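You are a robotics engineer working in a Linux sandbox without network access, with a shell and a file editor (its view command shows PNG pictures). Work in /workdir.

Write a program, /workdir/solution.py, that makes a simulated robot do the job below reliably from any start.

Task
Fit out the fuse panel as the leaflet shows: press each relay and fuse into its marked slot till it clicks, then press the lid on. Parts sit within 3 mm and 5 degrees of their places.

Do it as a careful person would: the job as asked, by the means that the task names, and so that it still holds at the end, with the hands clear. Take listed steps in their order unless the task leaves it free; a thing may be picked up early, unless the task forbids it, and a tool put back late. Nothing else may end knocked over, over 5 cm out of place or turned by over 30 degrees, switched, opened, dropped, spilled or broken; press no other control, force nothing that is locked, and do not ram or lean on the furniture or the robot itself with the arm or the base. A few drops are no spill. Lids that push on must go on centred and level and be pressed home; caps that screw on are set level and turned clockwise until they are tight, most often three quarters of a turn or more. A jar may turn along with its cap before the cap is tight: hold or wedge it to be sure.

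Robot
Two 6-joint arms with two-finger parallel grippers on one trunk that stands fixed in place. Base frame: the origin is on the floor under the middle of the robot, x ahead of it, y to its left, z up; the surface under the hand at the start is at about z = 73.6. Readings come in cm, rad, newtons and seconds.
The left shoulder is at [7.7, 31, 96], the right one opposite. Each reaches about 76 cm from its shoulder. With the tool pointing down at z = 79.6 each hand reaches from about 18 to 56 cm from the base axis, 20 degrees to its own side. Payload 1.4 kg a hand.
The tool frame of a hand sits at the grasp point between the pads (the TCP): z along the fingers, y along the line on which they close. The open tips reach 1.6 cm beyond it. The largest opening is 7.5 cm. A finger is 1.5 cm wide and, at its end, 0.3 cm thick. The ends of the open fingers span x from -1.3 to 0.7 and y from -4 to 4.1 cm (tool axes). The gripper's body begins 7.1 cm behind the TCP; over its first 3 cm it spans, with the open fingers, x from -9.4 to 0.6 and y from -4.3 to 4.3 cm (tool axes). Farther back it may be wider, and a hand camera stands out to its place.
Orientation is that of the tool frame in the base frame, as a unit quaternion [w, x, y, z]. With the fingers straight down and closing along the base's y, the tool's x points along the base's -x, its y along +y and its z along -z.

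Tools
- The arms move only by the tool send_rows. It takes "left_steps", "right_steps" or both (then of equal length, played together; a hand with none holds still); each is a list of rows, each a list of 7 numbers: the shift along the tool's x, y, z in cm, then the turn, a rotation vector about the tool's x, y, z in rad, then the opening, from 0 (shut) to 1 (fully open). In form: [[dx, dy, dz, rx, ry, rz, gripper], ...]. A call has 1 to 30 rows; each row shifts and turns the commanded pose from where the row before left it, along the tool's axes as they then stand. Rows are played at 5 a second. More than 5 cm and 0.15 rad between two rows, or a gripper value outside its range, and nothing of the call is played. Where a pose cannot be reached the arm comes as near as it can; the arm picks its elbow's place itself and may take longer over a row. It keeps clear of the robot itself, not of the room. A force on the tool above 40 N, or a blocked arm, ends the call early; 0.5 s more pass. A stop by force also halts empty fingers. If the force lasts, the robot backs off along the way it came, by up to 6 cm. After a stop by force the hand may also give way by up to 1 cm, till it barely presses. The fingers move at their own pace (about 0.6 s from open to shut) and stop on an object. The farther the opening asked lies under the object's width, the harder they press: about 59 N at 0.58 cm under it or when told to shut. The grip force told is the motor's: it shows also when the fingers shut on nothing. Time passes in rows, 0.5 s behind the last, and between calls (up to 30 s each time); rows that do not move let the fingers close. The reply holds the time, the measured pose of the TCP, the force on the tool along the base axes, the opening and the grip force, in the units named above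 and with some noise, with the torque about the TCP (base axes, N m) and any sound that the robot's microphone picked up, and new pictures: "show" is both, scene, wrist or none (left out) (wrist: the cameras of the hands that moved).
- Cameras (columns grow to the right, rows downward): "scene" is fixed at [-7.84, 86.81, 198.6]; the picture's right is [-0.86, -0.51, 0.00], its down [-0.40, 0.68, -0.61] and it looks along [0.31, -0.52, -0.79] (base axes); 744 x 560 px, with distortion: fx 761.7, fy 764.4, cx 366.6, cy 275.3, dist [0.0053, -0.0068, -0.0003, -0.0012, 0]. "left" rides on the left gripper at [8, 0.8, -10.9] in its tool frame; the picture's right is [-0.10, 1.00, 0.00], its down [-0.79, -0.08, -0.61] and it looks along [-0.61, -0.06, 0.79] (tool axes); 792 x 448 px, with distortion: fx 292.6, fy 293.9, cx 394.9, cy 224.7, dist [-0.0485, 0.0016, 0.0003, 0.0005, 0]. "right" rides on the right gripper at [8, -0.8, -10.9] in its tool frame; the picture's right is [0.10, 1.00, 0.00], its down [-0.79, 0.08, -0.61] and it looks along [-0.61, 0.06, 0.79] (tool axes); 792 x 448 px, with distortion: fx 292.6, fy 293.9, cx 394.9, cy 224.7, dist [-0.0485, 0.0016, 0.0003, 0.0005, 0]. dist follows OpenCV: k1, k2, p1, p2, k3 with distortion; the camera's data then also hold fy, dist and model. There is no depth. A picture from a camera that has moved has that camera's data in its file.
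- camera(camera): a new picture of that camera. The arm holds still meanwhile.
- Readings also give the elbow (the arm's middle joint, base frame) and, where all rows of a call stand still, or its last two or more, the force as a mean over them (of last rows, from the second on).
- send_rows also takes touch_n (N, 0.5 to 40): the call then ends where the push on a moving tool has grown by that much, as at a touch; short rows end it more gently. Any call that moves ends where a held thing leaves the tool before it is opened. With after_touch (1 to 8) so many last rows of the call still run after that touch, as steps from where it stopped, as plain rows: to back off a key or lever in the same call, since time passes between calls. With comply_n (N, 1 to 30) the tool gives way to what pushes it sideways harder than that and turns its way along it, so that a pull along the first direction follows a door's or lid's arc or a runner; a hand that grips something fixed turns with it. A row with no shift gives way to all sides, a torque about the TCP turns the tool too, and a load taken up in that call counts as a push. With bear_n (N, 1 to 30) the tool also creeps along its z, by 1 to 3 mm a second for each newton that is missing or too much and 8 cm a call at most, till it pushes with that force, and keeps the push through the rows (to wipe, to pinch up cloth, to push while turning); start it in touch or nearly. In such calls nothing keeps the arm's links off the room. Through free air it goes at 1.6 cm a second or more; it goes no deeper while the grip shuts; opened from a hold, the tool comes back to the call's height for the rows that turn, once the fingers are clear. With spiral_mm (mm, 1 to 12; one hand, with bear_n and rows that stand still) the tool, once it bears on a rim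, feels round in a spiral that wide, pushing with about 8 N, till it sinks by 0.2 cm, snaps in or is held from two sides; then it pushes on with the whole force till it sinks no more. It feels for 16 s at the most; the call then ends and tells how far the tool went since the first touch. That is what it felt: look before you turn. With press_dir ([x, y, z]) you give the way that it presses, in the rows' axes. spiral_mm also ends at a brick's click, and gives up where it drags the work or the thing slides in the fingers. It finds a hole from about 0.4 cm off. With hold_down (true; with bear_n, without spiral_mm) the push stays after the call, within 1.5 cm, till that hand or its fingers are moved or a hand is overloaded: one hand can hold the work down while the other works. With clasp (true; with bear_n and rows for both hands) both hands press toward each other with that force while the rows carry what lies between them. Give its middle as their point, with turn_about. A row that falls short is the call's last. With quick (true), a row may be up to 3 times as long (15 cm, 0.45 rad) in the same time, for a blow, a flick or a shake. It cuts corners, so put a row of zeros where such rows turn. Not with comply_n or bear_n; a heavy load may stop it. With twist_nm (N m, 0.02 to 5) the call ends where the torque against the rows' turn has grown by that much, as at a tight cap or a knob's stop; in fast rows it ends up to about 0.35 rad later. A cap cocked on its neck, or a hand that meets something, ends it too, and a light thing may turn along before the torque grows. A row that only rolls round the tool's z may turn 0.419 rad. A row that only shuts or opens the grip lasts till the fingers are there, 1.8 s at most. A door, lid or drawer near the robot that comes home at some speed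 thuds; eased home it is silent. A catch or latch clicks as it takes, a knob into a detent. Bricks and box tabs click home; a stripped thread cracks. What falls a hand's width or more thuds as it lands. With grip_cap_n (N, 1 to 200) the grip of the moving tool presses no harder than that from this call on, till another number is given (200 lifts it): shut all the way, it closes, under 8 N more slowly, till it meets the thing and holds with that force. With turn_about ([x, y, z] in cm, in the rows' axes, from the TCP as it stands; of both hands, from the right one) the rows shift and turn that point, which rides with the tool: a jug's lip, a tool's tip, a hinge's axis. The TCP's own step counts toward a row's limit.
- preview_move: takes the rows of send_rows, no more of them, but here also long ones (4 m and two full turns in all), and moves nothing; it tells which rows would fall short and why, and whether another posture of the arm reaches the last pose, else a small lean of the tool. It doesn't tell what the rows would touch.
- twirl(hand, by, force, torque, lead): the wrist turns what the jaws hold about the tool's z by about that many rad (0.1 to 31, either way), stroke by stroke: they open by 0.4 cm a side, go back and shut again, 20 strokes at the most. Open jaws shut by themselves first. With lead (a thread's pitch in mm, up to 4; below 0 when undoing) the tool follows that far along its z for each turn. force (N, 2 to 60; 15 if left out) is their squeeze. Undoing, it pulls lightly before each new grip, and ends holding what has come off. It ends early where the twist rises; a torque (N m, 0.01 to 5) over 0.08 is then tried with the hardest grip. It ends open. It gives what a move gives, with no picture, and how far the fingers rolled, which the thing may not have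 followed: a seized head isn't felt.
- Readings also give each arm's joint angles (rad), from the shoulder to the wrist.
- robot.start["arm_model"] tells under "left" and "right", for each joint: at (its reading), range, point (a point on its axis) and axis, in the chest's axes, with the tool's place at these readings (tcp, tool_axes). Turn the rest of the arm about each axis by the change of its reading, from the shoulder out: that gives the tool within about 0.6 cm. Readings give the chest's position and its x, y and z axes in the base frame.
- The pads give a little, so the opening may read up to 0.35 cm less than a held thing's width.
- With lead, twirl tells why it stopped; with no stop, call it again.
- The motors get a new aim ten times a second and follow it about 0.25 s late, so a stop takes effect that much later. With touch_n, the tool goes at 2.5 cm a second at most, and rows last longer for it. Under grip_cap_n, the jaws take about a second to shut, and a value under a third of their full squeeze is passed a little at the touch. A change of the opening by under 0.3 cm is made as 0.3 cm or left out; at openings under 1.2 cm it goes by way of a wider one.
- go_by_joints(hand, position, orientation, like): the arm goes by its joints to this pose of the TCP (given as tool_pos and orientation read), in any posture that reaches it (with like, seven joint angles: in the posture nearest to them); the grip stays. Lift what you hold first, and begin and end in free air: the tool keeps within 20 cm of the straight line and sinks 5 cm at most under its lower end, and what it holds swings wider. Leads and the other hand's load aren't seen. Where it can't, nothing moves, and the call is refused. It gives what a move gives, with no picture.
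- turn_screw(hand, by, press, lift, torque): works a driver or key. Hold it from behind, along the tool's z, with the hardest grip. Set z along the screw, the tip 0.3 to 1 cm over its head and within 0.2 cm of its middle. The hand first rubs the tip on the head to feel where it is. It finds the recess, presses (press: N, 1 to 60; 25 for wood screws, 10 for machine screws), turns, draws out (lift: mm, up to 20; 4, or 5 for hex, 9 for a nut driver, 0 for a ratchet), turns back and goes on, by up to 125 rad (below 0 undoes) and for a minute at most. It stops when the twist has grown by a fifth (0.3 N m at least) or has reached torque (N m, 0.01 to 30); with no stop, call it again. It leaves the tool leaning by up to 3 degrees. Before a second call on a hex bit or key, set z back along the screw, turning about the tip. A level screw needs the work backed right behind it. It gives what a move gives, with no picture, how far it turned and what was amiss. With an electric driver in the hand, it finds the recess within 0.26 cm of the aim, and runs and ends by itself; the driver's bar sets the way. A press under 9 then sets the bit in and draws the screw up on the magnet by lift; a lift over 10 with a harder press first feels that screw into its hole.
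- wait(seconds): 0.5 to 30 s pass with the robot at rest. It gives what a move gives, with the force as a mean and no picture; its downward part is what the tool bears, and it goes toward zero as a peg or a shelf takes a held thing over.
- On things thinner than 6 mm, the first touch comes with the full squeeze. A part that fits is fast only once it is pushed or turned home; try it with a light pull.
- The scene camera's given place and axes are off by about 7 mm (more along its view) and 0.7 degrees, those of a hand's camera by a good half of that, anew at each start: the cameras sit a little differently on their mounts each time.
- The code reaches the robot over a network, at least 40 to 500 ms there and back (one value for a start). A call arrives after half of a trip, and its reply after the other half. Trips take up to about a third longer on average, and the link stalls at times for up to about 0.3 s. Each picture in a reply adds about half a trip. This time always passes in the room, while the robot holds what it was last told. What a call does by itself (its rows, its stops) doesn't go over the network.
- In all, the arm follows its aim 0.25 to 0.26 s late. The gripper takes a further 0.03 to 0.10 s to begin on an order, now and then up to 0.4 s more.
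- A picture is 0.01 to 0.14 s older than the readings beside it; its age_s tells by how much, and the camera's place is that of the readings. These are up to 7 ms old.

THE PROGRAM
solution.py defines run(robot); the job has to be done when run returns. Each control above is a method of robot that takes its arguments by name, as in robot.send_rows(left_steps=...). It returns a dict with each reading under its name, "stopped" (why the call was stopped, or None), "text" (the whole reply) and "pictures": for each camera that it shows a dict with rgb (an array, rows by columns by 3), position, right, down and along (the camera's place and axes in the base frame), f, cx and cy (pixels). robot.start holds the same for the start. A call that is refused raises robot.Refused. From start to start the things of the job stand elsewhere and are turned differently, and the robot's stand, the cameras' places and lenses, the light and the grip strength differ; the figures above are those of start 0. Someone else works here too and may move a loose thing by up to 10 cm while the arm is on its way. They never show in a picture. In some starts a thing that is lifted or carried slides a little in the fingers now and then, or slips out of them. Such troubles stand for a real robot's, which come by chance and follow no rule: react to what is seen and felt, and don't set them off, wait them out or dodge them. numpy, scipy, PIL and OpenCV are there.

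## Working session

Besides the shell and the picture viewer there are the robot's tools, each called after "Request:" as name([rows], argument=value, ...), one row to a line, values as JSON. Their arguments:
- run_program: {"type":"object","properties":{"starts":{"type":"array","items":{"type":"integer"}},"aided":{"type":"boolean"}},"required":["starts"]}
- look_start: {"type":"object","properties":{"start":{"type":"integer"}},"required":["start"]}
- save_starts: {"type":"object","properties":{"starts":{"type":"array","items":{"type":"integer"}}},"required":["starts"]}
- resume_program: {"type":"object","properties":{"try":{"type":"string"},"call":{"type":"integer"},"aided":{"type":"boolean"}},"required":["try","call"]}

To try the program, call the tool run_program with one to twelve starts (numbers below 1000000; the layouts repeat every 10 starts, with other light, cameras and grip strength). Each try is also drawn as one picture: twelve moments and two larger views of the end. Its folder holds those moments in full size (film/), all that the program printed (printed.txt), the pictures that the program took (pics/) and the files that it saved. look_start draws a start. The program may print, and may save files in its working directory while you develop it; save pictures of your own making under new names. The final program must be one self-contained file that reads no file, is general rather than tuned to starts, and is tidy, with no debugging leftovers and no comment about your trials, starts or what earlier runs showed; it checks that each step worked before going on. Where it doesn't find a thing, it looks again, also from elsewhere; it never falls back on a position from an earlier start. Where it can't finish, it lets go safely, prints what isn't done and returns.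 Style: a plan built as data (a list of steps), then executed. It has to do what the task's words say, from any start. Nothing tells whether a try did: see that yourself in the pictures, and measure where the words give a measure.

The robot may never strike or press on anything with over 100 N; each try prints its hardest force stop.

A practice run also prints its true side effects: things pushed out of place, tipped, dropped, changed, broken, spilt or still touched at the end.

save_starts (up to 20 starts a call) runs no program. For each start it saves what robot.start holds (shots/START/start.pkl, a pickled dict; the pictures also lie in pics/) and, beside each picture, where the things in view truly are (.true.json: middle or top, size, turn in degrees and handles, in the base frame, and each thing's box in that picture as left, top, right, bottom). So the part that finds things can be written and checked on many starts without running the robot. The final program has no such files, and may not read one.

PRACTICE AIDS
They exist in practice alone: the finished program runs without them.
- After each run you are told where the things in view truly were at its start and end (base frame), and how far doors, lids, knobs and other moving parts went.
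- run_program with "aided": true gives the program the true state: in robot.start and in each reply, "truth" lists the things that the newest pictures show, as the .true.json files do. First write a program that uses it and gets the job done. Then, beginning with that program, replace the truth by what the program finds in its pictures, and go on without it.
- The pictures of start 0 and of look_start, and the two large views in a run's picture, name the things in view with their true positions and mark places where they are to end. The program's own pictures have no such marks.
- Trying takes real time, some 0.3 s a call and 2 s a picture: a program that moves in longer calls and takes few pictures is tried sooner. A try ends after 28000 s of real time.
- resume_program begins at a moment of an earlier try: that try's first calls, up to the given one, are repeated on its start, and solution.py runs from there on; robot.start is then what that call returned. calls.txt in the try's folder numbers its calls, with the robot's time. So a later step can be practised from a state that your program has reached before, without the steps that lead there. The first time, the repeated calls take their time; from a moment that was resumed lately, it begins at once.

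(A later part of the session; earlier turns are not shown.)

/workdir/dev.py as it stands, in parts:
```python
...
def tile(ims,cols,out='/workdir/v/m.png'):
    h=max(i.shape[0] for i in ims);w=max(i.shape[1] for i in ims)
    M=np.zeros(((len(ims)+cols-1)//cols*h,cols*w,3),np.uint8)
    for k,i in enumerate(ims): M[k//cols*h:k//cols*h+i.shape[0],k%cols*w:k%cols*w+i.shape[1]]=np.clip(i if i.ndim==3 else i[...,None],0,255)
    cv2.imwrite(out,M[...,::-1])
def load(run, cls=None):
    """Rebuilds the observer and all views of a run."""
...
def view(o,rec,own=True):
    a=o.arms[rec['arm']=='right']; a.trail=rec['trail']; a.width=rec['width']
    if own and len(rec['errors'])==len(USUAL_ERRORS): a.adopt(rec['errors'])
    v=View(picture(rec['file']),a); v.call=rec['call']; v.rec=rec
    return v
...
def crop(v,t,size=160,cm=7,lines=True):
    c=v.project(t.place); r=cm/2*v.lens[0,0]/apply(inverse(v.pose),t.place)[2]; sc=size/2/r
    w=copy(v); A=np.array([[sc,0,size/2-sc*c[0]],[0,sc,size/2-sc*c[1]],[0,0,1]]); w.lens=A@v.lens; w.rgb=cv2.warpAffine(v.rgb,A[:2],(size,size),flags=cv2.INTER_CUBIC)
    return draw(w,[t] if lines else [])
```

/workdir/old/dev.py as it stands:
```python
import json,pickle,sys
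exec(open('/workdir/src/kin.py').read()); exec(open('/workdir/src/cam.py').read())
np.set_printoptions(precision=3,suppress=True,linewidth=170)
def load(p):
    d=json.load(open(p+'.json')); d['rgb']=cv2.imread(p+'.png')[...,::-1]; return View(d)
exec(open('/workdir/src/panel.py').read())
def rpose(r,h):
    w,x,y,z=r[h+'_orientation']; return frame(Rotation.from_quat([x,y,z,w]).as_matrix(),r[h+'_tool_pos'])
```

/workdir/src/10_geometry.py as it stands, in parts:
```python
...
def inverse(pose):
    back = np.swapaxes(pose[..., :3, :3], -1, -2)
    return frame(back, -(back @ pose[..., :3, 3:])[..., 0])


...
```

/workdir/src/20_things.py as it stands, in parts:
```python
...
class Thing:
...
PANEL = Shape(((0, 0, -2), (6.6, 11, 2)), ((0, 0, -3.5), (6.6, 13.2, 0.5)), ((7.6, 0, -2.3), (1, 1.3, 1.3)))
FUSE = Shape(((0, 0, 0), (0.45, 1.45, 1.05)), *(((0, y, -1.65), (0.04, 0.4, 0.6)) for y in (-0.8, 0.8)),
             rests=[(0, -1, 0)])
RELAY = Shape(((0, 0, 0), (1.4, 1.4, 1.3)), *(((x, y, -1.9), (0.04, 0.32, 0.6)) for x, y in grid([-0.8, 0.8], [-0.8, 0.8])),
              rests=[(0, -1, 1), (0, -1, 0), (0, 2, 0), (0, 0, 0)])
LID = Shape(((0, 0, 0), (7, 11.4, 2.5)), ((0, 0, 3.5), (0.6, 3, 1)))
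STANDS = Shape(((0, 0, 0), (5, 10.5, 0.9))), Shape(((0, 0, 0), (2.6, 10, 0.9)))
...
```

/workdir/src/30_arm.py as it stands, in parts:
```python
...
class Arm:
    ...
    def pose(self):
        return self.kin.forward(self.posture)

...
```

```bash
cd /workdir && cat src/99_run.py src/zz_dev.py build.py; cat brief.py lg.sh
```

```text
# ---------------------------------------------------------------- the job

ATTEMPTS = 14


class Worker(Fitter):
    """Does the steps of the job, planning anew after each move and each setback."""

    def __init__(self, robot):
        super().__init__(robot)
        self.upset = False

    def loose(self, kind=None):
        return [thing for thing in self.bench.things if thing.shape in (FUSE, RELAY, LID)
                and not thing.fitted and kind in (None, thing.kind)]

    def recover(self):
        """Gets the hands empty and off the work."""
        for arm in self.arms:
            thing = arm.load
            if arm.adrift:
                arm.anchor()
            if thing and arm.width < 0.5:
                thing.pose = shifted(thing.pose, (arm.pose[:3, 3] - thing.place) * [1, 1, 0])
                thing.lost, arm.load = True, None
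            if arm.load:
                self.rise(arm)
                self.put_down(arm, thing.pose)
            elif arm.pose[2, 3] < self.bench.level + 9:
                self.let_go(arm, FINGER_ROOM * (arm.opening < arm.width - 0.3))
        self.upset = any(arm.adrift for arm in self.arms)

    def persist(self, attempt):
        """Repeats the attempt till it tells that its step is done."""
        reason, self.failed = "it took too many moves", {arm: [] for arm in self.arms}
        for _ in range(ATTEMPTS):
            try:
                if self.upset:
                    self.recover()
                if attempt():
                    return
            except Setback as setback:
                self.upset, reason = True, setback
        raise Setback(reason)

    def make(self, move):
        """Makes the move. The posture in which it fails is shunned from then on."""
        if np.isinf(move.cost):
            raise Setback("it cannot be reached")
        start = move.thing.pose
        try:
            getattr(self, move.action)(move)
        except Setback:
            self.failed[move.arm].append(move.arm.kin.solve((move.goal if move.arm.load else start) @ move.grasp))
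            raise

    def find_lost(self):
        for thing in self.loose():
            if thing.lost:
                self.search(thing)

    def seat(self, row, column):
        return self.panel.pose @ frame(origin=slot_centre(row, column) + (FUSE if row else RELAY).half * UP)

    def gather(self):
        """Brings in the parts that could not be grasped where they lie once the panel is full."""
        full = Thing("parts", Shape(((0, 0, 1), (6, 10.5, 1.6))), self.panel.pose)

        def attempt():
            self.find_lost()
            self.bench.things.append(full)
            awkward = [thing for thing in self.loose() if thing.shape is not LID
                       and np.isinf(self.grasp_effort(thing.shape, thing.pose[None], self.bench.without(thing)).min())]
            self.bench.things.remove(full)
            for thing in sorted(awkward, key=lambda thing: min(length(thing.place - arm.kin.base) for arm in self.arms)):
                move = self.plan_carry(thing, self.seat(thing.shape is FUSE, 2), direct=False)
                move = move if np.isfinite(move.cost) else self.plan_drag(thing)
                if np.isfinite(move.cost):
                    return self.make(move)
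            return True

        self.persist(attempt)

    def install(self, kind, seat):
        def attempt():
            self.find_lost()
            move = min((self.plan_carry(thing, seat) for thing in self.loose(kind)), key=lambda move: move.cost, default=Move(np.inf))
            self.make(move)
            return move.thing.fitted

        self.persist(attempt)

    def fill_slot(self, row, column):
        self.install(self.layout[row][column], self.seat(row, column))

    def close_lid(self):
        self.install("lid", raised(self.panel.pose, LID.half[2] - SEAT_DEPTH))

    def withdraw(self):
        for arm in self.arms:
            self.park(arm)


PLAN = [
    ("find the panel", Worker.find_panel),
    ("look over the bench", Worker.survey),
    ("learn the arms' errors", Worker.learn_errors),
    ("find the parts", Worker.take_stock),
    ("bring the parts within reach", Worker.gather),
    *((f"fit {LEAFLET[row][column]} into slot {column + 1} of row {row + 1}", Worker.fill_slot, row, column)
      for row, column in np.ndindex(3, 5)),
    ("press the lid on", Worker.close_lid),
    ("take the hands away", Worker.withdraw),
]


def run(robot):
    worker = Worker(robot)
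    for title, step, *arguments in PLAN:
        try:
            step(worker, *arguments)
        except Setback as setback:
            print(f"Not done: {title} ({setback}).")
# ---- DEV
cv2.setNumThreads(1)
import pickle, time, traceback, functools, os, glob, io
np.set_printoptions(precision=2, suppress=True, linewidth=220)
LOGF = open('log.txt', 'w')
CALLS = []; VIEWS = []; MOVES = []; W = None; TRUTH = {}; QUIET = []; SETBACKS = []
DEG = np.array([1, 1, 1, 57.3, 57.3, 57.3])
def log(*a): print(f'[{len(CALLS)} {CALLS[-1][1].get("clock", 0) if CALLS else 0:.0f}s]', *a, file=LOGF, flush=True)
class Spy:
    def __init__(s, robot): s.r = robot; s.start = robot.start; s.Refused = robot.Refused
    def send_rows(s, **kw): return s.note(kw, s.r.send_rows(**kw))
    def go_by_joints(s, **kw): return s.note(kw, s.r.go_by_joints(**kw))
    def note(s, kw, r):
        CALLS.append((kw, {k: v for k, v in r.items() if k not in ('pictures', 'text')}))
        extra = [l for l in r['text'].split('\n') if not l.startswith(('left_', 'right_', 'chest', 'clock', 'left joints', 'right joints', 'stops so far'))]
        if r['stopped'] or extra: log('  !!', r['stopped'], extra)
        if os.path.exists('/workdir/STOP') or r['clock'] > s.start['clock'] + float(OPT.get('cap', 2400)) or len(SETBACKS) > int(OPT.get('setbacks', 20)): raise KeyboardInterrupt
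        return r
    def __getattr__(s, n): return getattr(s.r, n)
def hook(cls, name, pre=False):
    def deco(f):
        old = globals()[name] if cls is None else getattr(cls, name)
        def safe(*a, **k):
            try: f(*a, **k)
            except Exception: log('hook', traceback.format_exc())
        @functools.wraps(old)
        def new(*a, **k):
            if pre: safe(*a, **k)
            r = old(*a, **k)
            if not pre: safe(r, *a, **k)
            return r
        if cls is None: globals()[name] = new
        else: setattr(cls, name, new)
    return deco
after = hook
def before(cls, name): return hook(cls, name, True)
SHAPES = [PANEL, FUSE, RELAY, LID, *STANDS]
def lean_of(T): return round(np.degrees(np.arctan2(-T[2, 0], -T[2, 2])))
def true_near(p):
    T = [t for t in CALLS[-1][1].get('truth', []) if t['name'] in ('relay', 'maxi fuse', 'fuse panel lid')]
    t = min(T, key=lambda t: length(np.array(t['centre']) - p), default=None)
    return t and (t['centre'], t['yaw'], t['tilt'])
@after(View, '__init__')
def _(r, v, picture, arm):
    v.call = len(CALLS)
    v.rec = dict(call=v.call, arm=arm.name, trail=v.trail, width=v.width, errors=arm.errors.copy(), load=arm.load and arm.load.kind, hold=arm.hold, snaps=[],
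                 things=W and [(t.kind, SHAPES.index(t.shape), t.pose, t.fitted) for t in W.bench.things])
    VIEWS.append(v.rec)
@after(None, 'snap')
def _(r, view, shape, guess, spread, reach=.45, held=False):
    if not W.views and not QUIET:
        view.rec['snaps'].append((SHAPES.index(shape), guess, spread, reach, held, *r))
        log('    snap', view.call, 'held' * held, difference(guess, r[0]) * DEG, f'{r[1]:.2f}')
@after(Arm, 'play')
def _(r, arm, commands, **k): MOVES.append((len(CALLS), arm.name, np.array(commands), arm.joints))
@after(Observer, 'take_in')
def _(r, s, *a):
    off = np.array([difference(s.panel.pose, v.pose @ v.sighting[0]) for v in s.views if v.sighting]) * DEG
    log('calib', [sum(v.arm is a and bool(v.sighting) for v in s.views) for a in s.arms], s.panel.place, np.degrees(rotvec(s.panel.pose)[2:]), 'rms', np.sqrt((off ** 2).mean(0)))
@after(Finder, 'spot')
def _(r, s, t, *a, **k):
    QUIET.clear(); log('  spot', t.kind, np.array([r.colour, r.overall, r.clarity]), r.pose[:3, 3], Thing('', t.shape, r.pose).rest)
@before(Finder, 'spot')
def _(*a): QUIET.append(1)
@before(Worker, 'make')
def _(s, m):
    if m.thing: log('MOVE', m.action, m.thing.kind, m.arm.name, f'{m.cost:.1f}', 'lean', lean_of(m.thing.pose @ m.grasp), lean_of(m.goal @ m.grasp), 'X' * int(abs(m.grasp[1, 1]) < .5), m.thing.place, m.goal[:3, 3], 'rest', m.thing.rest)
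@after(Handler, 'settle')
def _(r, s, arm, pose, *a): log('    settled', difference(pose, arm.pose) * DEG)
@after(Handler, 'pick')
def _(r, s, m): log('  picked', m.arm.width, difference(inverse(m.grasp), m.arm.hold) * DEG)
@after(Fitter, 'seen_seat')
def _(r, s, arm, view, seat): log('  seat', *s.dbg[:1], s.dbg[1] * DEG, s.dbg[2] * DEG)
@after(Fitter, 'rub')
def _(r, s, arm, seat, sh): log('  rub', difference(seat, r[0])[:2], true_near(seat[:3, 3]))
@after(Fitter, 'bear_down')
def _(r, s, arm, seat, force): log('  bear', force, f'{r[0]:.2f}', difference(seat, arm.pose @ arm.hold) * DEG, arm.reply[arm.name + '_wrist_force'], true_near(seat[:3, 3]))
@after(Setback, '__init__')
def _(r, e, *a): log('SETBACK', *a); SETBACKS.append(a)
NAMED = dict(PANEL=PANEL, FUSE=FUSE, RELAY=RELAY, LID=LID, S0=STANDS[0], S1=STANDS[1], **{k: v for k, v in globals().items() if isinstance(v, type) and v.__module__ == Arm.__module__})
class Saver(pickle.Pickler):
    def persistent_id(s, o):
        if isinstance(o, Spy): return 'robot'
        if isinstance(o, PanelPrint): return 'marks'
        if isinstance(o, (type, Shape)): return next((k for k, v in NAMED.items() if v is o), None)
class Loader(pickle.Unpickler):
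    def persistent_load(s, k): return PanelPrint(LEAFLET) if k == 'marks' else NAMED[k]
def dump(robot): pickle.dump(dict(start=robot.start, calls=CALLS, views=VIEWS, moves=MOVES), open('log.pkl', 'wb'))
def run(robot):
    global W
    t = time.time(); NAMED['robot'] = spy = Spy(robot); first = 0
    cache = f"/workdir/cache/{os.getcwd().split('start')[-1]}.pkl"
    try:
        if OPT.get('state') or (OPT.get('cache') and os.path.exists(cache)):
            first, W = Loader(open(OPT.get('state') or cache, 'rb')).load()
            if not OPT.get('state'):
                for a in W.arms: a.joints = a.command = a.nominal.rest; a.take(robot.start); a.opening = FULL_OPENING
        else: W = Worker(spy)
        if 1:
          for i, (title, step, *arguments) in enumerate(PLAN):
            if i >= max(first, 4) and 'experiment' in globals(): experiment(W); break
            if i < first or ('steps' in OPT and i >= 4 and i not in eval(OPT['steps'])): continue
            if i >= 4:
                Saver(open(f'state{i}_{len(CALLS)}.pkl', 'wb')).dump((i, W)); dump(robot)
            log('STEP', i, title)
            try: getattr(W, step.__name__)(*arguments)
            except Setback as e: log('NOT DONE', title, e); print('NOT DONE', title, e)
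            if i == 3: Saver(open(cache, 'wb')).dump((4, W))
    except BaseException: log(traceback.format_exc()); print(traceback.format_exc()[-400:])
    log('END real', round(time.time() - t), 'cpu', round(time.process_time()), 'MB', __import__('resource').getrusage(0).ru_maxrss >> 10)
    dump(robot)
import sys,glob
files=[f for f in sorted(glob.glob('/workdir/src/[0-9]*.py'))]+[a for a in sys.argv[1:] if a.endswith('.py')]
parts=[open(f).read().strip('\n') for f in files]
if 'dev' in sys.argv: parts+=['OPT = '+repr(dict(a.split('=') for a in sys.argv if '=' in a)),open('/workdir/src/zz_dev.py').read()]
s='\n\n\n'.join(parts)+'\n'
compile(s,'solution.py','exec'); open('/workdir/solution.py','w').write(s); print(len(s.splitlines()),'lines')
"""brief.py run [starts]: one line per step"""
import sys,glob,re
for f in sorted(glob.glob(f'/workdir/runs/{sys.argv[1]}_start*/log.txt'),key=lambda f:int(f.split('start')[1].split('/')[0])):
    s=f.split('start')[1].split('/')[0]
    if sys.argv[2:] and s not in sys.argv[2:]: continue
    out=f'== {s}:'; last=None
    for l in open(f):
        m=re.match(r'\[(\d+) (\d+)s\] +(\S+) ?(.*)',l)
        if not m:
            if re.match(r'\w*(Error|Interrupt|Refused)',l): out+=' '+l.strip()[:100]
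            continue
        c,t,k,r=m.groups()
        if k=='STEP' and int(r.split()[0])>3: out+=f' |{r.split()[0]}'
        if k=='MOVE': out+=' '+r[0]+('L' if 'left' in r else 'R')
        if k=='rub': out+='~'
        if k=='!!' and 'heard' in r: out+=''.join('*' if x=='snap' else f'({x})' for x in re.findall(r'heard: ([a-z, ]+)',r))
        if k=='SETBACK':
            r=r.replace('the ','')[:60]; out+=f' [{c} {r}]' if r!=last or not out.endswith((']','+')) else '+'; last=r
        if k=='NOT': out+=' NOTDONE'
        if k=='END': out+=f' END {t}s {r}'
    print(out)
#!/bin/bash
# lg.sh run_start from to
awk -v a=$2 -v b=$3 '{c=substr($1,2)+0} c>=a && c<=b' /workdir/runs/$1/log.txt | sed 's/  */ /g; s/ [0-9]*s\]/]/' | cut -c1-${4:-150}
```

```bash
cd /workdir && cat ed.py dev.py show.py miss.py; ls runs | tail -20; ls cache
```

```text
def edit(p,*pairs):
    p='/workdir/src/'+p; s=open(p).read()
    for a,b in pairs:
        assert s.count(a)==1,(p,a,s.count(a)); s=s.replace(a,b)
    open(p,'w').write(s)
def between(p,a,b,new):
    p='/workdir/src/'+p; s=open(p).read()
    assert s.count(a)==1,(p,a,s.count(a)); i=s.index(a); j=s.index(b,i+1) if b else len(s)
    open(p,'w').write(s[:i]+new+s[j:])
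import os
os.environ['OMP_NUM_THREADS']=os.environ['OPENBLAS_NUM_THREADS']='1'
import json,pickle,sys,glob,time
for f in sorted(glob.glob('/workdir/src/[0-9]*.py')): exec(compile(open(f).read(),f,'exec'))
np.set_printoptions(precision=2,suppress=True,linewidth=200)
def picture(p):
    d=json.load(open(p+'.json')); d['rgb']=cv2.imread(p+'.png')[...,::-1]; return d
class Fake:
    def __init__(s,start): s.start=start
def shot(n): return Fake(pickle.load(open(f'/workdir/shots/{n}/start.pkl','rb')))
def tile(ims,cols,out='/workdir/v/m.png'):
    h=max(i.shape[0] for i in ims);w=max(i.shape[1] for i in ims)
    M=np.zeros(((len(ims)+cols-1)//cols*h,cols*w,3),np.uint8)
    for k,i in enumerate(ims): M[k//cols*h:k//cols*h+i.shape[0],k%cols*w:k%cols*w+i.shape[1]]=np.clip(i if i.ndim==3 else i[...,None],0,255)
    cv2.imwrite(out,M[...,::-1])
def load(run, cls=None):
    """Rebuilds the observer and all views of a run."""
    d=pickle.load(open(f'/workdir/runs/{run}/log.pkl','rb'))
    o=(cls or Observer)(Fake(d['start'])); o.d=d; o.run=run
    fs=sorted((f for f in glob.glob(f'/workdir/runs/{run}/pics/*.png') if 'scene' not in f),key=lambda f:(int(f.split('/')[-1].split('_')[0]),f))
    k=-1;last=None
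    for rec in d['views']:
        if (rec['call'],rec['arm'])!=last:
            k+=1;last=rec['call'],rec['arm']
            pos=(d['calls'][rec['call']-1][1] if rec['call'] else d['start'])[rec['arm']+'_tool_pos']
            def ok(f):
                j=json.load(open(f[:-4]+'.json')); return rec['arm'] in f and length((camera_pose(j)@inverse(o.arms[rec['arm']=='right'].nominal_mount))[:3,3]-pos)<.1
            while k<len(fs) and not ok(fs[k]): k+=1
        rec['file']=fs[k][:-4] if k<len(fs) else None
    return o
def view(o,rec,own=True):
    a=o.arms[rec['arm']=='right']; a.trail=rec['trail']; a.width=rec['width']
    if own and len(rec['errors'])==len(USUAL_ERRORS): a.adopt(rec['errors'])
    v=View(picture(rec['file']),a); v.call=rec['call']; v.rec=rec
    return v
def truth(o,upto=None):
    T={}
    for r in [o.d['start']]+[c[1] for c in o.d['calls'][:upto]]:
        for t in r.get('truth',[]): T[(t['name'],*t['centre'])]=t
    return list(T.values())
def calibrated(run,cls=None):
    G,E=pickle.load(open('/workdir/v/calib.pkl','rb'))[run]
    o=load(run,cls)
    for a,e in zip(o.arms,E): a.adopt(e)
    o.views=[view(o,r,False) for r in o.d['views']]
    o.panel=Thing('panel',PANEL,G); o.bench.things.append(o.panel); o.bench.level=G[2,3]-4; o.bench.chart(o.views)
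    return o
def draw(v,things,im=None,sc=1):
    im=cv2.resize(v.rgb,None,fx=sc,fy=sc,interpolation=cv2.INTER_CUBIC) if im is None else im
    for t in things:
        for box in apply(t.pose,t.shape.corners):
            if apply(inverse(v.pose),box)[:,2].min()<2: continue
            p=(v.project(box)+.5)*sc-.5
            for i in range(8):
                for b in (1,2,4):
                    if not i&b: cv2.line(im,tuple((p[i]*16).astype(int).tolist()),tuple((p[i|b]*16).astype(int).tolist()),(255,0,255),1,cv2.LINE_AA,4)
    return im
def true_pose(t):
    y=np.radians(t['yaw']); c=np.array(t['centre'],float)
    if t['name']=='maxi fuse': y+=np.pi/2
    if t['name'] in('maxi fuse','relay'): c-=.6*heading(y)
    return c,y
def stocked(run,cls=None):
    o=calibrated(run,cls); S=[PANEL,FUSE,RELAY,LID,*STANDS]
    o.bench.things=[o.panel]+[Thing(k,[s for s in S if np.allclose(s.half,b[0,1],atol=.15)][0],p) for k,b,p in pickle.load(open('/workdir/v/stock.pkl','rb'))[run][1:]]
    o.bench.chart(o.views); return o
def crop(v,t,size=160,cm=7,lines=True):
    c=v.project(t.place); r=cm/2*v.lens[0,0]/apply(inverse(v.pose),t.place)[2]; sc=size/2/r
    w=copy(v); A=np.array([[sc,0,size/2-sc*c[0]],[0,sc,size/2-sc*c[1]],[0,0,1]]); w.lens=A@v.lens; w.rgb=cv2.warpAffine(v.rgb,A[:2],(size,size),flags=cv2.INTER_CUBIC)
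    return draw(w,[t] if lines else [])
"""show.py run cols size cm call... : crops of the views of those calls with their snaps (guess cyan, result magenta); cm=0: whole picture"""
from dev import *
run,cols,size,cm=sys.argv[1],int(sys.argv[2]),int(sys.argv[3]),float(sys.argv[4])
o=load(run); S=[PANEL,FUSE,RELAY,LID,*STANDS]; ims=[]
for a in sys.argv[5:]:
    plain=a.endswith('p'); c=int(a.rstrip('p'))
    rec=[r for r in o.d['views'] if r['call']>=c][0]; v=view(o,rec); v.rgb=(255*(v.rgb/255)**.75).astype(np.uint8)
    T=[Thing('',S[s[0]],s[5]) for s in rec['snaps']]
    if cm and T: im=crop(v,T[-1],size,cm,not plain)
    else: im=draw(v,[] if plain else T or [Thing('',S[i],p) for k,i,p,f in rec['things']],sc=size/792)
    cv2.putText(im,str(rec['call']),(3,12),0,.45,(255,255,0)); ims.append(im)
tile(ims,cols)
"""miss.py run pattern [max per start] [starts]: crops of the views at setbacks"""
from dev import *
import re
S=[PANEL,FUSE,RELAY,LID,*STANDS]; ims=[]
for f in sorted(glob.glob(f'/workdir/runs/{sys.argv[1]}_start*/log.txt')):
    run=f.split('/')[-2]
    if sys.argv[4:] and run.split('start')[1] not in sys.argv[4:]: continue
    C=[]; last=None
    for l in open(f):
        if 'STEP' in l: last=None
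        if 'SETBACK' in l and re.search(sys.argv[2],l):
            if l.split(']')[1]!=last or 'lid' in l: C.append(int(l[1:].split()[0]))
            last=l.split(']')[1]
    if not C: continue
    o=load(run)
    for c in C[:int(sys.argv[3])]:
        rec=[r for r in o.d['views'] if r['call']<=c and r['snaps']][-1]; v=view(o,rec); v.rgb=(255*(v.rgb/255)**.75).astype(np.uint8)
        s=rec['snaps'][-1]; im=crop(v,Thing('',S[s[0]],s[5]),220,34 if s[0]==3 else 11)
        cv2.putText(im,f"{run.split('start')[1]}:{rec['call']} {s[6]:.2f}",(3,12),0,.45,(255,255,0)); ims.append(im)
tile(ims,6)
011_start5
011_start6
011_start7
011_start8
011_start9
012_start0
012_start7
013_start0
014_start0
015_start0
015_start2
015_start3
015_start5
015_start7
016_start0
016_start2
016_start3
016_start5
016_start7
016_start9
0.pkl
2.pkl
3.pkl
5.pkl
7.pkl
9.pkl
```

```bash
cd /workdir && python3 brief.py 016; ls runs/016_start0 | head -40
```

```text
== 0: |4 dL dR |5 fL~* |6 cR fL~* |7 cL fL~* |8 fR~* |9 cL fR~* |10 cL fL~* |11 cL fL~* |12 fL~* |13 cR fR~* |14 fL~~* |15 cL fL~* |16 cL fL~* |17 cL fR~* |18 cL fL~* |19 cL fR~* |20 fR [401 lid is not where it was] fR~~~ [425 lid does not click home] fR [432 lid is not where it was] fR [436 lid is not where it was] fR [441 lid is not where it was] fR [448 lid is not where it was] fR~* |21 END 1132s real 1177 cpu 29 MB 238
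== 2: |4 dL dL dL dR [33 60 A is not where it was] dR dL [54 50 A is not where it was] dL [66 50 A is not where it was] dL [79 50 A is not where it was] dL |5 cR fL~*~~ [136 FAN does not click home] [139 left arm stopped: stopped in row 14 (left hand): held thing ] cR [157 FAN is not where it was] cR [163 FAN is not where it was] cR [169 FAN is not where it was] cR fL~~~ [209 FAN does not click home] cL fL~~~ [248 FAN does not click home] fL~~~ [275 FAN does not click home] fL~~~ [303 FAN does not click home] fL~~~ [331 FAN does not click home] fR~~~ [361 FAN does not click home]+ NOTDONE |6 KeyboardInterrupt END 990s real 1082 cpu 34 MB 206
== 3: |4 dR [11 MAIN is not where it was] dL dL dL dR dR dL [60 40 A is not where it was] dL [72 40 A is not where it was] dL dL |5 cR fL~~~ [126 FAN does not click home] fR~* |6 cR [153 FAN is not where it was] cR [160 FAN is not where it was] cR cR fR~~~* |7 cR fR~* |8 cR fR~~* |9 cR [278 PUMP is not where it was] cR cR fR~* |10 cL fR~* |11 cL fR~* |12 fL~* |13 cL fR~* |14 cL fR~* |15 fL~* |16 cL fL~* |17 cL [507 30 A is not where it was] cL [516 30 A is not where it was] cL [525 30 A is not where it was] cL [534 30 A is not where it was] cL [544 30 A is not where it was] cL [553 30 A is not where it was] cL [560 30 A is not where it was] cL [569 30 A is not where it was] KeyboardInterrupt END 1434s real 1453 cpu 57 MB 205
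== 5: |4 cR dL |5 cL fL~* |6 cR fR~* |7 cR fL~~* |8 cL fR [128 PUMP is not where it was] fL~~~ [157 PUMP does not click home] cL fR~~~ [195 PUMP does not click home] fR~~~ [221 PUMP does not click home] cR fR~~~ [259 PUMP does not click home] fR~~~ [287 PUMP does not click home] fR~~~ [313 PUMP does not click home] fL~~~ [341 PUMP does not click home] fR~~~ [370 PUMP does not click home] fL~~~ [398 PUMP does not click home] fR~~~ [426 PUMP does not click home]+ NOTDONE |9 fR~~~ [453 PUMP does not click home] fR~~~ [479 PUMP does not click home] fR~~~ [508 PUMP does not click home] KeyboardInterrupt END 1229s real 1431 cpu 43 MB 205
== 7: |4 |5 cR fL~* |6 cR fL~* |7 cR fL~* |8 cL fL~* |9 cR cR fR~* |10 cR fL~* |11 fL~* |12 cL fR~* |13 cL fR~* |14 cL fR~* |15 fL~* |16 cL fL~* |17 cL [332 30 A is not where it was] cL [339 30 A is not where it was] cL fL~* |18 cL fR~* |19 cL fR~* |20 fR [431 lid is not where it was] fR [439 lid is not where it was] fR [446 lid is not where it was] fR [453 lid is not where it was] fR [460 lid is not where it was] fR~* |21 END 1125s real 1147 cpu 33 MB 238
== 9: |4 cL dL [62 FAN is not where it was] dL [75 FAN is not where it was] |5 cR [82 FAN is not where it was] cR fL~* |6 [116 it cannot be reached]++++++++++++++ NOTDONE |7 cR KeyboardInterrupt END 392s real 350 cpu 49 MB 282
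calls.txt
film
film.png
log.pkl
log.txt
pics
printed.txt
solution.py
state10_138.pkl
state11_166.pkl
state12_192.pkl
state13_209.pkl
state14_237.pkl
state15_259.pkl
state16_286.pkl
state17_316.pkl
state18_344.pkl
state19_372.pkl
state20_400.pkl
state21_472.pkl
state4_0.pkl
state5_15.pkl
state6_34.pkl
state7_63.pkl
state8_92.pkl
state9_109.pkl
```

```bash
cd /workdir && ./lg.sh 016_start2 88 140 170; echo; ./lg.sh 016_start5 70 130 170
```

```text
[91] snap 91 [-0.01 0.08 -0.55 0.13 -0.08 -0.03] 0.75
[91] STEP 5 fit FAN into slot 1 of row 1
[91] MOVE carry FAN right 3.9 lean -12 -12 X [ 28.92 -20.97 75.76] [ 32. -16. 75.76] rest 0
[93] snap 93 [-0.08 0. 0.08 -0.04 0.01 0.02] 0.93
[94] snap 94 [-0.01 0.01 -0.02 -0.05 -0.55 0.01] 0.88
[95] settled [ 0.06 0.02 0.13 0.04 0.18 -0.04]
[96] snap 96 held [ 0.05 0.01 0.03 -0.02 0.08 -0. ] 0.60
[97] picked 2.69 [ 0.05 -0.1 -0.07 -0.2 0.08 -0. ]
[98] snap 98 held [-0.01 0.21 -0.06 -0.08 0.09 -0. ] 0.65
[102] MOVE fit FAN left 1.8 lean 47 -43 X [ 31.83 -16.04 75.76] [56.4 8.49 79.66] rest 0
[104] snap 104 [-0.02 0.03 0.19 -0.06 0.26 -0.02] 0.65
[105] snap 105 [-0.04 0.06 -0.28 0.01 0.35 -0.05] 0.82
[106] settled [ 0.04 -0.11 0.19 0.03 -0.15 0.08]
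[107] snap 107 held [-0.03 0.03 -0.08 -0.05 -0.01 0.01] 0.69
[108] picked 2.69 [-0.03 -0.13 0.03 0.1 -0.01 0.01]
[109] snap 109 held [ 0.03 0.08 -0.24 -4.61 0.07 0.02] 0.78
[109] seat 0.8740046 [-0.54 -0.04 0.26 -0.15 -0.2 -0.13] [-0.54 -0.04 0.26 -0.15 -0.2 -0.13]
[111] settled [ 0. -0.06 -0.02 0.02 -0.01 0.24]
[112] rub [-0.22 -0.02] ([55.4, 10.8, 79.9], 92.0, 4)
[113] bear 8 0.60 [ 0.09 -0.09 0.29 -0.98 -0.08 0.26] [-0.3, 0.2, 7.8] ([55.4, 10.8, 79.7], 92.0, 4)
[114] bear 13 0.43 [ 0.18 -0.14 -0.03 -1.28 -0.6 0.15] [-6.7, -1.3, 14.8] ([55.4, 10.8, 79.5], 92.0, 4)
[115] bear 18 0.33 [ 0.22 -0.18 -0.36 -1.5 -1.1 0.23] [-0.8, -1.0, 17.4] ([55.4, 10.8, 79.2], 92.0, 5)
[116] bear 23 0.17 [ 0.43 -0.22 -0.67 -1.68 -1.51 0.18] [-0.4, 0.3, 22.6] ([55.4, 10.8, 79.2], 92.0, 4)
[117] bear 27 0.31 [ 0.58 -0.22 -0.87 -1.85 -1.69 0.08] [4.1, 0.4, 26.7] ([55.4, 10.8, 79.2], 92.0, 4)
[118] !! None ['heard: snap']
[118] bear 4 0.07 [ 0.19 0.21 -0.12 0.73 -0.06 -0.17] [6.9, 1.2, 3.2] ([55.4, 10.9, 79.1], 92.0, 3)
[120] settled [-1.05 -0.08 1.12 0.29 -0.43 0.08]
[121] rub [-0.25 0.01] ([55.4, 10.8, 79.2], 92.0, 4)
[122] bear 8 0.13 [ 0.13 -0.01 -0.17 -1.41 -0.15 0.07] [4.6, 1.5, 6.1] ([55.4, 10.8, 79.2], 92.0, 4)
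[123] bear 13 0.11 [ 0.29 -0.07 -0.34 -1.66 -0.68 0.08] [-5.8, -1.0, 13.7] ([55.4, 10.8, 79.2], 92.0, 4)
[124] bear 18 0.25 [ 0.35 -0.09 -0.44 -1.75 -0.74 0.09] [2.1, -0.2, 17.6] ([55.4, 10.8, 79.2], 92.0, 4)
[125] bear 23 0.15 [ 0.54 -0.1 -0.7 -1.76 -1.15 -0.22] [0.0, -0.3, 22.8] ([55.4, 10.8, 79.2], 92.0, 4)
[126] bear 27 -0.09 [ 0.77 -0.14 -1.27 -1.89 -1.79 -0.15] [-1.3, -1.3, 26.7] ([55.4, 10.8, 79.2], 92.0, 4)
[127] bear 4 0.08 [ 0.21 0.17 -0.11 0.18 -0.09 -0.28] [8.0, 0.1, 2.5] ([55.4, 10.9, 79.1], 92.0, 3)
[129] settled [-1.11 -0.1 1.14 0.35 -0.25 -0.12]
[130] rub [-0.18 -0.17] ([55.3, 10.8, 79.2], 92.0, 4)
[131] bear 8 0.13 [ 0.03 -0.11 -0.18 -1.8 -0.12 0.25] [-5.3, -1.9, 7.5] ([55.4, 10.8, 79.2], 92.0, 4)
[132] bear 13 0.12 [ 0.17 -0.07 -0.33 -1.83 -0.27 0.06] [-8.4, -2.0, 13.7] ([55.4, 10.8, 79.2], 92.0, 4)
[133] bear 18 0.24 [ 0.22 -0.06 -0.46 -1.7 -0.48 0.21] [3.2, -0.6, 18.4] ([55.4, 10.8, 79.2], 92.0, 4)
[134] bear 23 0.16 [ 0.38 -0.08 -0.69 -1.8 -1.14 0.04] [-4.2, -0.7, 22.5] ([55.4, 10.8, 79.2], 92.0, 4)
[135] bear 27 -0.04 [ 0.65 -0.13 -1.22 -1.7 -1.79 0.07] [-1.5, -1.5, 26.8] ([55.4, 10.8, 79.2], 92.0, 3)
[136] bear 4 0.00 [ 0.15 0.13 -0.19 0.61 -0.26 0.07] [-12.2, -0.8, 6.2] ([55.4, 10.9, 79.1], 92.0, 2)
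[136] SETBACK the FAN does not click home
[138] !! stopped in row 14 (left hand): the held thing left the tool; the commanded pose is now the measured one ['stopped in row 14 (left hand): the held thing left the 
[139] SETBACK the left arm stopped: stopped in row 14 (left hand): the held thing left the tool; the commanded pose is now the measured one

[70] picked 2.72 [-0.34 0.07 0.27 -0. 0.24 -0.19]
[71] snap 71 held [ 0.32 -0.02 0.08 -0.07 -2.22 -0.06] 0.44
[71] seat 0.83102554 [ 0.08 -0.15 0.02 -0.18 0.08 -0.34] [ 0.08 -0.15 0.02 -0.18 0.08 -0.35]
[73] settled [0.2 0.02 0.05 0.01 0.41 0.02]
[74] rub [ 0. -0.15] ([54.6, 0.5, 78.9], 89.0, 1)
[75] bear 8 0.78 [ 0.23 0.07 0.43 -0.18 -0.84 -0.14] [-3.7, -3.8, 7.4] ([54.6, 0.4, 78.7], 89.0, 1)
[76] bear 13 0.68 [ 0.4 0.08 0.15 -0.29 -1.02 0.02] [3.8, 3.1, 12.6] ([54.6, 0.4, 78.5], 89.0, 1)
[77] bear 18 0.49 [ 0.59 0.21 -0.35 0.04 -1.34 0.1 ] [2.4, 0.6, 15.2] ([54.6, 0.4, 78.3], 89.0, 0)
[78] !! None ['heard: snap']
[78] bear 23 0.41 [ 0.74 0.3 -0.84 0.35 -1.82 0.19] [6.5, 4.0, 21.4] ([54.6, 0.4, 78.0], 89.0, 0)
[79] bear 4 0.20 [ 0.12 -0.01 0.05 -0.1 0. -0.23] [7.1, 4.6, 3.1] ([54.6, 0.4, 78.0], 89.0, 0)
[80] bear 0.5 0.09 [ 0.09 -0.03 0.07 -0.12 -0.03 -0.26] [-2.4, -3.2, 0.1] ([54.6, 0.4, 78.0], 89.0, 0)
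[82] STEP 7 fit MAIN into slot 3 of row 1
[82] MOVE carry MAIN right 4.7 lean 25 25 X [ 26.69 -17.59 74.73] [30. 12. 74.73] rest 0
[83] snap 83 [-0.13 0. -0.05 0.07 -0.23 -0.02] 0.76
[84] snap 84 [ 0.08 0.01 -0.04 0.03 0.6 0. ] 0.56
[86] settled [-0.03 -0.04 -0.09 0.29 0.01 -0.35]
[87] snap 87 held [ 0.08 0.01 -0.02 0.02 0.29 0.01] 0.51
[88] picked 2.72 [ 0.08 0.11 -0. 0.04 0.29 0.01]
[89] snap 89 held [-0.04 0.21 0.36 3.15 -0.05 -0.14] 0.54
[93] MOVE fit MAIN left 2.2 lean -25 65 X [29.53 11.62 74.73] [55.18 -4.74 78.63] rest 0
[95] snap 95 [ 0.06 -0. 0.15 0.01 -0.47 0. ] 1.00
[96] snap 96 [ 0.01 0. 0.03 0.01 -0.81 0.01] 0.86
[98] settled [-0.01 -0.02 0.01 0.04 0.03 -0.07]
[99] snap 99 held [ 0.01 -0. -0.03 0.01 0.1 0. ] 0.69
[100] picked 2.72 [ 0.01 -0.01 -0.03 0.04 0.1 0. ]
[101] snap 101 held [ 0.03 -0.09 -0.11 1. -0.06 0.08] 0.56
[101] seat 0.8586207 [ 0.01 0.03 -0.05 0.13 -0.01 -0.1 ] [ 0.01 0.03 -0.05 0.14 -0. -0.11]
[103] settled [ 0.26 -0.05 0.12 -0. 0.32 -0.03]
[104] rub [-0.07 0.09] ([54.6, -4.4, 79.3], 89.0, 5)
[105] bear 8 1.26 [ 0.1 -0.12 0.88 -0.4 -0.16 0.27] [3.7, -0.3, 10.6] ([54.6, -4.3, 79.3], 89.0, 5)
[106] bear 4 1.20 [0.12 0.04 1.01 0.37 0.08 0.03] [4.8, -0.3, 4.2] ([54.6, -4.3, 79.3], 89.0, 5)
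[108] settled [ 0.31 -0.1 0.02 0.19 0.44 -0.66]
[109] rub [ 0.17 -0.28] ([54.5, -3.8, 78.8], 89.0, 4)
[110] bear 8 0.60 [-0.05 -0.23 0.22 -0.88 -0.25 0.59] [5.0, -1.9, 7.1] ([54.5, -3.8, 78.6], 89.0, 4)
[111] bear 13 0.55 [ 0.04 -0.31 -0.01 -1.22 -0.79 0.6 ] [2.7, 0.0, 13.8] ([54.5, -3.8, 78.5], 89.0, 4)
[112] !! None ['heard: snap']
[112] bear 18 0.38 [ 0.19 -0.4 -0.49 -1.56 -1. 0.59] [0.0, 0.6, 17.0] ([54.5, -3.9, 78.1], 89.0, 4)
[113] bear 4 0.10 [ 0.02 -0.1 -0.09 -0.36 -0.28 0.18] [-5.3, 1.3, 6.2] ([54.5, -3.8, 78.1], 89.0, 4)
[114] bear 0.5 0.08 [-0.03 -0.02 0.06 0.03 0.01 0.07] [5.7, -0.6, 1.7] ([54.5, -3.8, 78.1], 89.0, 4)
[116] STEP 8 fit PUMP into slot 4 of row 1
[116] MOVE carry PUMP left 3.7 lean 47 -43 X [29.7 3.8 74.73] [30. 12. 75.83] rest 0
[117] snap 117 [-0. 0.02 0.13 -0.1 0.26 -0.03] 0.72
[118] snap 118 [-0.04 0.06 -0.32 -0.11 0.12 -0.04] 0.89
[119] settled [ 0.07 -0.17 0.14 0.25 0.06 -0.29]
[120] snap 120 held [-0.02 -0.04 -0.06 0.05 -0.02 -0. ] 0.58
[121] picked 2.7 [-0.02 -0.19 -0.01 -0.01 -0.02 -0. ]
[122] snap 122 held [-0. 0.04 -0.34 -1.48 -0. -0.04] 0.92
[126] MOVE fit PUMP right 1.2 lean 43 43 [30.16 12.08 75.83] [55. -9.14 78.63] rest 3
[128] snap 128 [-0.14 -0.17 0. 0. 0. -3.98] 0.00
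[128] SETBACK the PUMP is not where it was
```

```bash
cd /workdir && for s in 0 2 3 5 7 9; do echo "== $s"; awk '/MOVE fit/{name=$5" "$6; first=1} /  rub/&&first{first=0; n=split($0,a,", "); printf "%s:%s ", name, a[n]}' runs/016_start$s/log.txt | tr -d ')'; echo; done; python3 drags.py 016 | tail -12
```

```text
== 0
FAN left:1 FAN left:1 MAIN left:0 PUMP right:1 PUMP right:1 60 A:1 40 A:1 50 A:1 40 A:1 60 A:1 20 A:1 30 A:1 30 A:1 50 A:1 20 A:0 lid right:0 lid right:1 
== 2
FAN left:4 FAN left:5 FAN left:3 FAN left:0 FAN left:0 FAN left:0 FAN right:0 
== 3
FAN left:0 FAN right:2 FAN right:1 MAIN right:1 PUMP right:1 PUMP right:1 60 A:1 40 A:1 50 A:1 40 A:1 60 A:1 20 A:1 30 A:1 
== 5
FAN left:0 FAN right:1 MAIN left:5 PUMP left:0 PUMP right:0 PUMP right:0 PUMP right:0 PUMP right:0 PUMP right:1 PUMP left:1 PUMP right:1 PUMP left:0 PUMP right:2 PUMP right:1 PUMP right:1 PUMP right:1 
== 7
FAN left:0 FAN left:0 MAIN left:0 PUMP left:1 PUMP right:1 60 A:1 40 A:1 50 A:0 40 A:0 60 A:1 20 A:1 30 A:1 30 A:1 50 A:2 20 A:2 lid right:0 
== 9
FAN left:1 
3 44  50 A right  [-0.56  0.   -0.83] plan [ 0.  -2.5] tip [-0.28 -2.3  -0.38] moved [[0.0, -2.0, 0.0]] rel -77
3 50  40 A left 5 [-0.24 -0.66 -0.71] plan [-7.   12.13] tip [-7.51 11.36 -1.12] moved [[0.0, 0.0, 0.0]] rel -118
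3 65  40 A left 5 [-0.66  0.42 -0.63] plan [-7.   12.12] tip [-7.54 11.36 -0.9 ] moved [[0.0, -0.0, 0.0]] rel -118
3 77  40 A left 5 [-0.3  -0.78 -0.54] plan [-7.   12.12] tip [-6.81 11.97  0.  ] moved [[-6.7, 10.7, 0.0]] rel -116
3 84  20 A left 5 [-0.23 -0.6  -0.76] plan [-3.62 13.52] tip [-3.7  12.96  0.04] moved [[-3.5, 12.2, 0.0]] rel -79
016_start3 tilts [1, 0, 1, 1, 1, 0, 1, 0, 1, 0, 0, 1]
5 15  30 A left 7 [-0.64 -0.   -0.77] plan [2.25 3.9 ] tip [ 2.15  3.91 -0.14] moved [[1.9, 3.3, 0.0]] rel 25
016_start5 tilts [0, 0, 4]
016_start7 tilts [0, 1, 1, 0, 0, 1, 0, 0, 1, 1, 1, 1, 1, 0, 1]
9 55  FAN left 5. [-0.25 -0.61 -0.75] plan [ 0. 14.] tip [-1.41 14.42 -2.42] moved [[0.2, 2.2, 0.0]] rel 46
9 67  FAN left 5. [-0.64  0.38 -0.67] plan [ 0. 14.] tip [-1.29 14.5  -2.27] moved [[-0.1, -1.5, 0.0]] rel 177
016_start9 tilts [0]
```

```bash
cd /workdir && for s in 0 2 3 5 7 9; do echo "== $s"; awk '/MOVE/{name=$4" "$5} /picked/{p=1;next} p&&/held/{p=0; $2="";$3="";$4="";$5=""; print name, $0}' runs/016_start$s/log.txt | sed 's/  */ /g' | awk '{l=$0; gsub(/[\[\]]/," ",l); n=split(l,a," "); big=0; for(i=n-6;i<n-3;i++) if(a[i]>0.2||a[i]<-0.2) big=1; for(i=n-3;i<n;i++) if(a[i]>1.5||a[i]<-1.5) big=1; t++; if(big) print $0} END{print t, "total"}'; done
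```

```text
== 0
carry FAN [41 [-0.01 0.19 0.34 3.16 -0.04 -0.05] 0.64
carry MAIN [70 [-0.02 0.02 0.02 -1.7 -0.08 -0.02] 0.62
carry PUMP [117 [ 0. -0.01 0.29 1.1 -0.01 -0.04] 0.72
carry 30 [323 [ 0.05 0. -0.23 0.08 0. 0.04] 0.61
carry 20 [379 [0.19 0.03 0.06 0.06 7.79 0.02] 0.49
fit lid [410 [ 0.06 0. -0.22 0.23 -1.88 0.02] 0.14
28 total
== 2
carry FAN [98 [-0.01 0.21 -0.06 -0.08 0.09 -0. ] 0.65
fit FAN [109 [ 0.03 0.08 -0.24 -4.61 0.07 0.02] 0.78
carry FAN [182 [ 0. -0.17 -0.06 -8.82 0.03 -0.09] 0.78
fit FAN [233 [ 0.09 0.06 -0.05 0.27 1.59 -0.26] 0.69
fit FAN [316 [ 0.18 0. -0.09 0.01 1.6 0.05] 0.68
10 total
== 3
carry FAN [173 [-0.07 0.04 0.28 0.35 0.16 0.13] 0.57
fit PUMP [260 [-0.01 0.07 -0.21 0.08 -0.01 -0.1 ] 0.81
carry PUMP [289 [-0.06 0.15 0.21 0.71 0.07 -0.01] 0.67
fit PUMP [309 [ 0. 0.09 -0.04 -1.65 0.02 0.01] 0.64
carry 40 [407 [-0.05 0. 0.3 -0.01 0.07 0.23] 0.53
25 total
== 5
carry PUMP [11 [-0.08 0.35 0.55 -1.88 -0. -0.13] 0.72
carry FAN [30 [0.02 0.09 0.2 2.25 0.01 0.06] 0.56
fit FAN [71 [ 0.32 -0.02 0.08 -0.07 -2.22 -0.06] 0.44
carry MAIN [89 [-0.04 0.21 0.36 3.15 -0.05 -0.14] 0.54
carry PUMP [122 [-0. 0.04 -0.34 -1.48 -0. -0.04] 0.92
carry PUMP [169 [-0.02 -0.02 -0.11 -0.03 -1.59 -0.05] 0.67
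fit PUMP [244 [ 0.03 0. -0.04 -0.05 1.87 -0.05] 0.74
fit PUMP [299 [ 0.3 0.02 0.05 0.05 -0.91 -0.03] 0.68
fit PUMP [383 [-0.32 0.02 0.04 0.14 0.66 -0.18] 0.74
fit PUMP [439 [ 0.34 0.03 0.07 0.1 -0.6 0.06] 0.68
23 total
== 7
carry FAN [7 [ 0.02 0.01 -0.24 -2.65 0.05 -0.06] 0.78
carry FAN [35 [ 0.02 0.48 -0.01 1.95 0.06 0.05] 0.39
fit FAN [46 [ 0.01 -0.21 0.07 -0.39 -0.01 0.03] 0.44
carry MAIN [65 [ 0. 0.15 -0.08 -1.54 0.04 -0.08] 0.60
fit MAIN [79 [ 0.01 -0.23 0.11 -0.53 -0.09 0.04] 0.61
carry PUMP [95 [ 0.01 -0.02 -0.56 -2.47 0.01 0.03] 0.83
carry PUMP [124 [-0.02 0.05 0.05 1.59 0.07 -0.03] 0.58
carry 40 [235 [-0.14 -0.01 -0.34 0.06 0.43 0. ] 0.83
carry 30 [351 [-0.31 -0. 0.31 -0.11 0.42 0.05] 0.64
30 total
== 9
carry PUMP [51 [-0.09 0.01 -0.25 -0.29 -0.03 -0.12] 0.76
fit FAN [105 [ 0.02 -0. -0.07 -1.63 0.06 0.01] 0.92
3 total
```

```bash
cd /workdir && cat > pairs.py <<'E'
"""pairs.py run:call ... : held part at pick and at that call"""
from dev import *
S=[PANEL,FUSE,RELAY,LID,*STANDS]; ims=[]; O={}
for a in sys.argv[1:]:
    run,c=a.split(':'); c=int(c)
    o=O.get(run) or O.setdefault(run,load(run))
    recs=[r for r in o.d['views'] if r['call']<=c and r['snaps'] and r['snaps'][-1][4]][-2:]
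    v0=view(o,recs[0]); s=recs[0]['snaps'][-1]; loc=inverse(v0.pose)@s[5]
    for rec in recs:
        v=view(o,rec); v.rgb=(255*(v.rgb/255)**.6).astype(np.uint8)
        im=crop(v,Thing('',S[s[0]],v.pose@loc),220,7.5,False)
        for p in range(20,220,30):
            for q in range(20,220,30): im[p,q]=(255,0,255)
        cv2.putText(im,f"{run[-1]}:{rec['call']}",(3,12),0,.45,(255,255,0)); ims.append(im)
tile(ims,6)
E
python3 pairs.py 016_start0:41 016_start0:379 016_start2:109 016_start2:182 016_start5:11 016_start5:89 016_start5:101 016_start5:122 016_start7:95 016_start7:235 016_start7:351 016_start7:7
```

```text
(no output)
```

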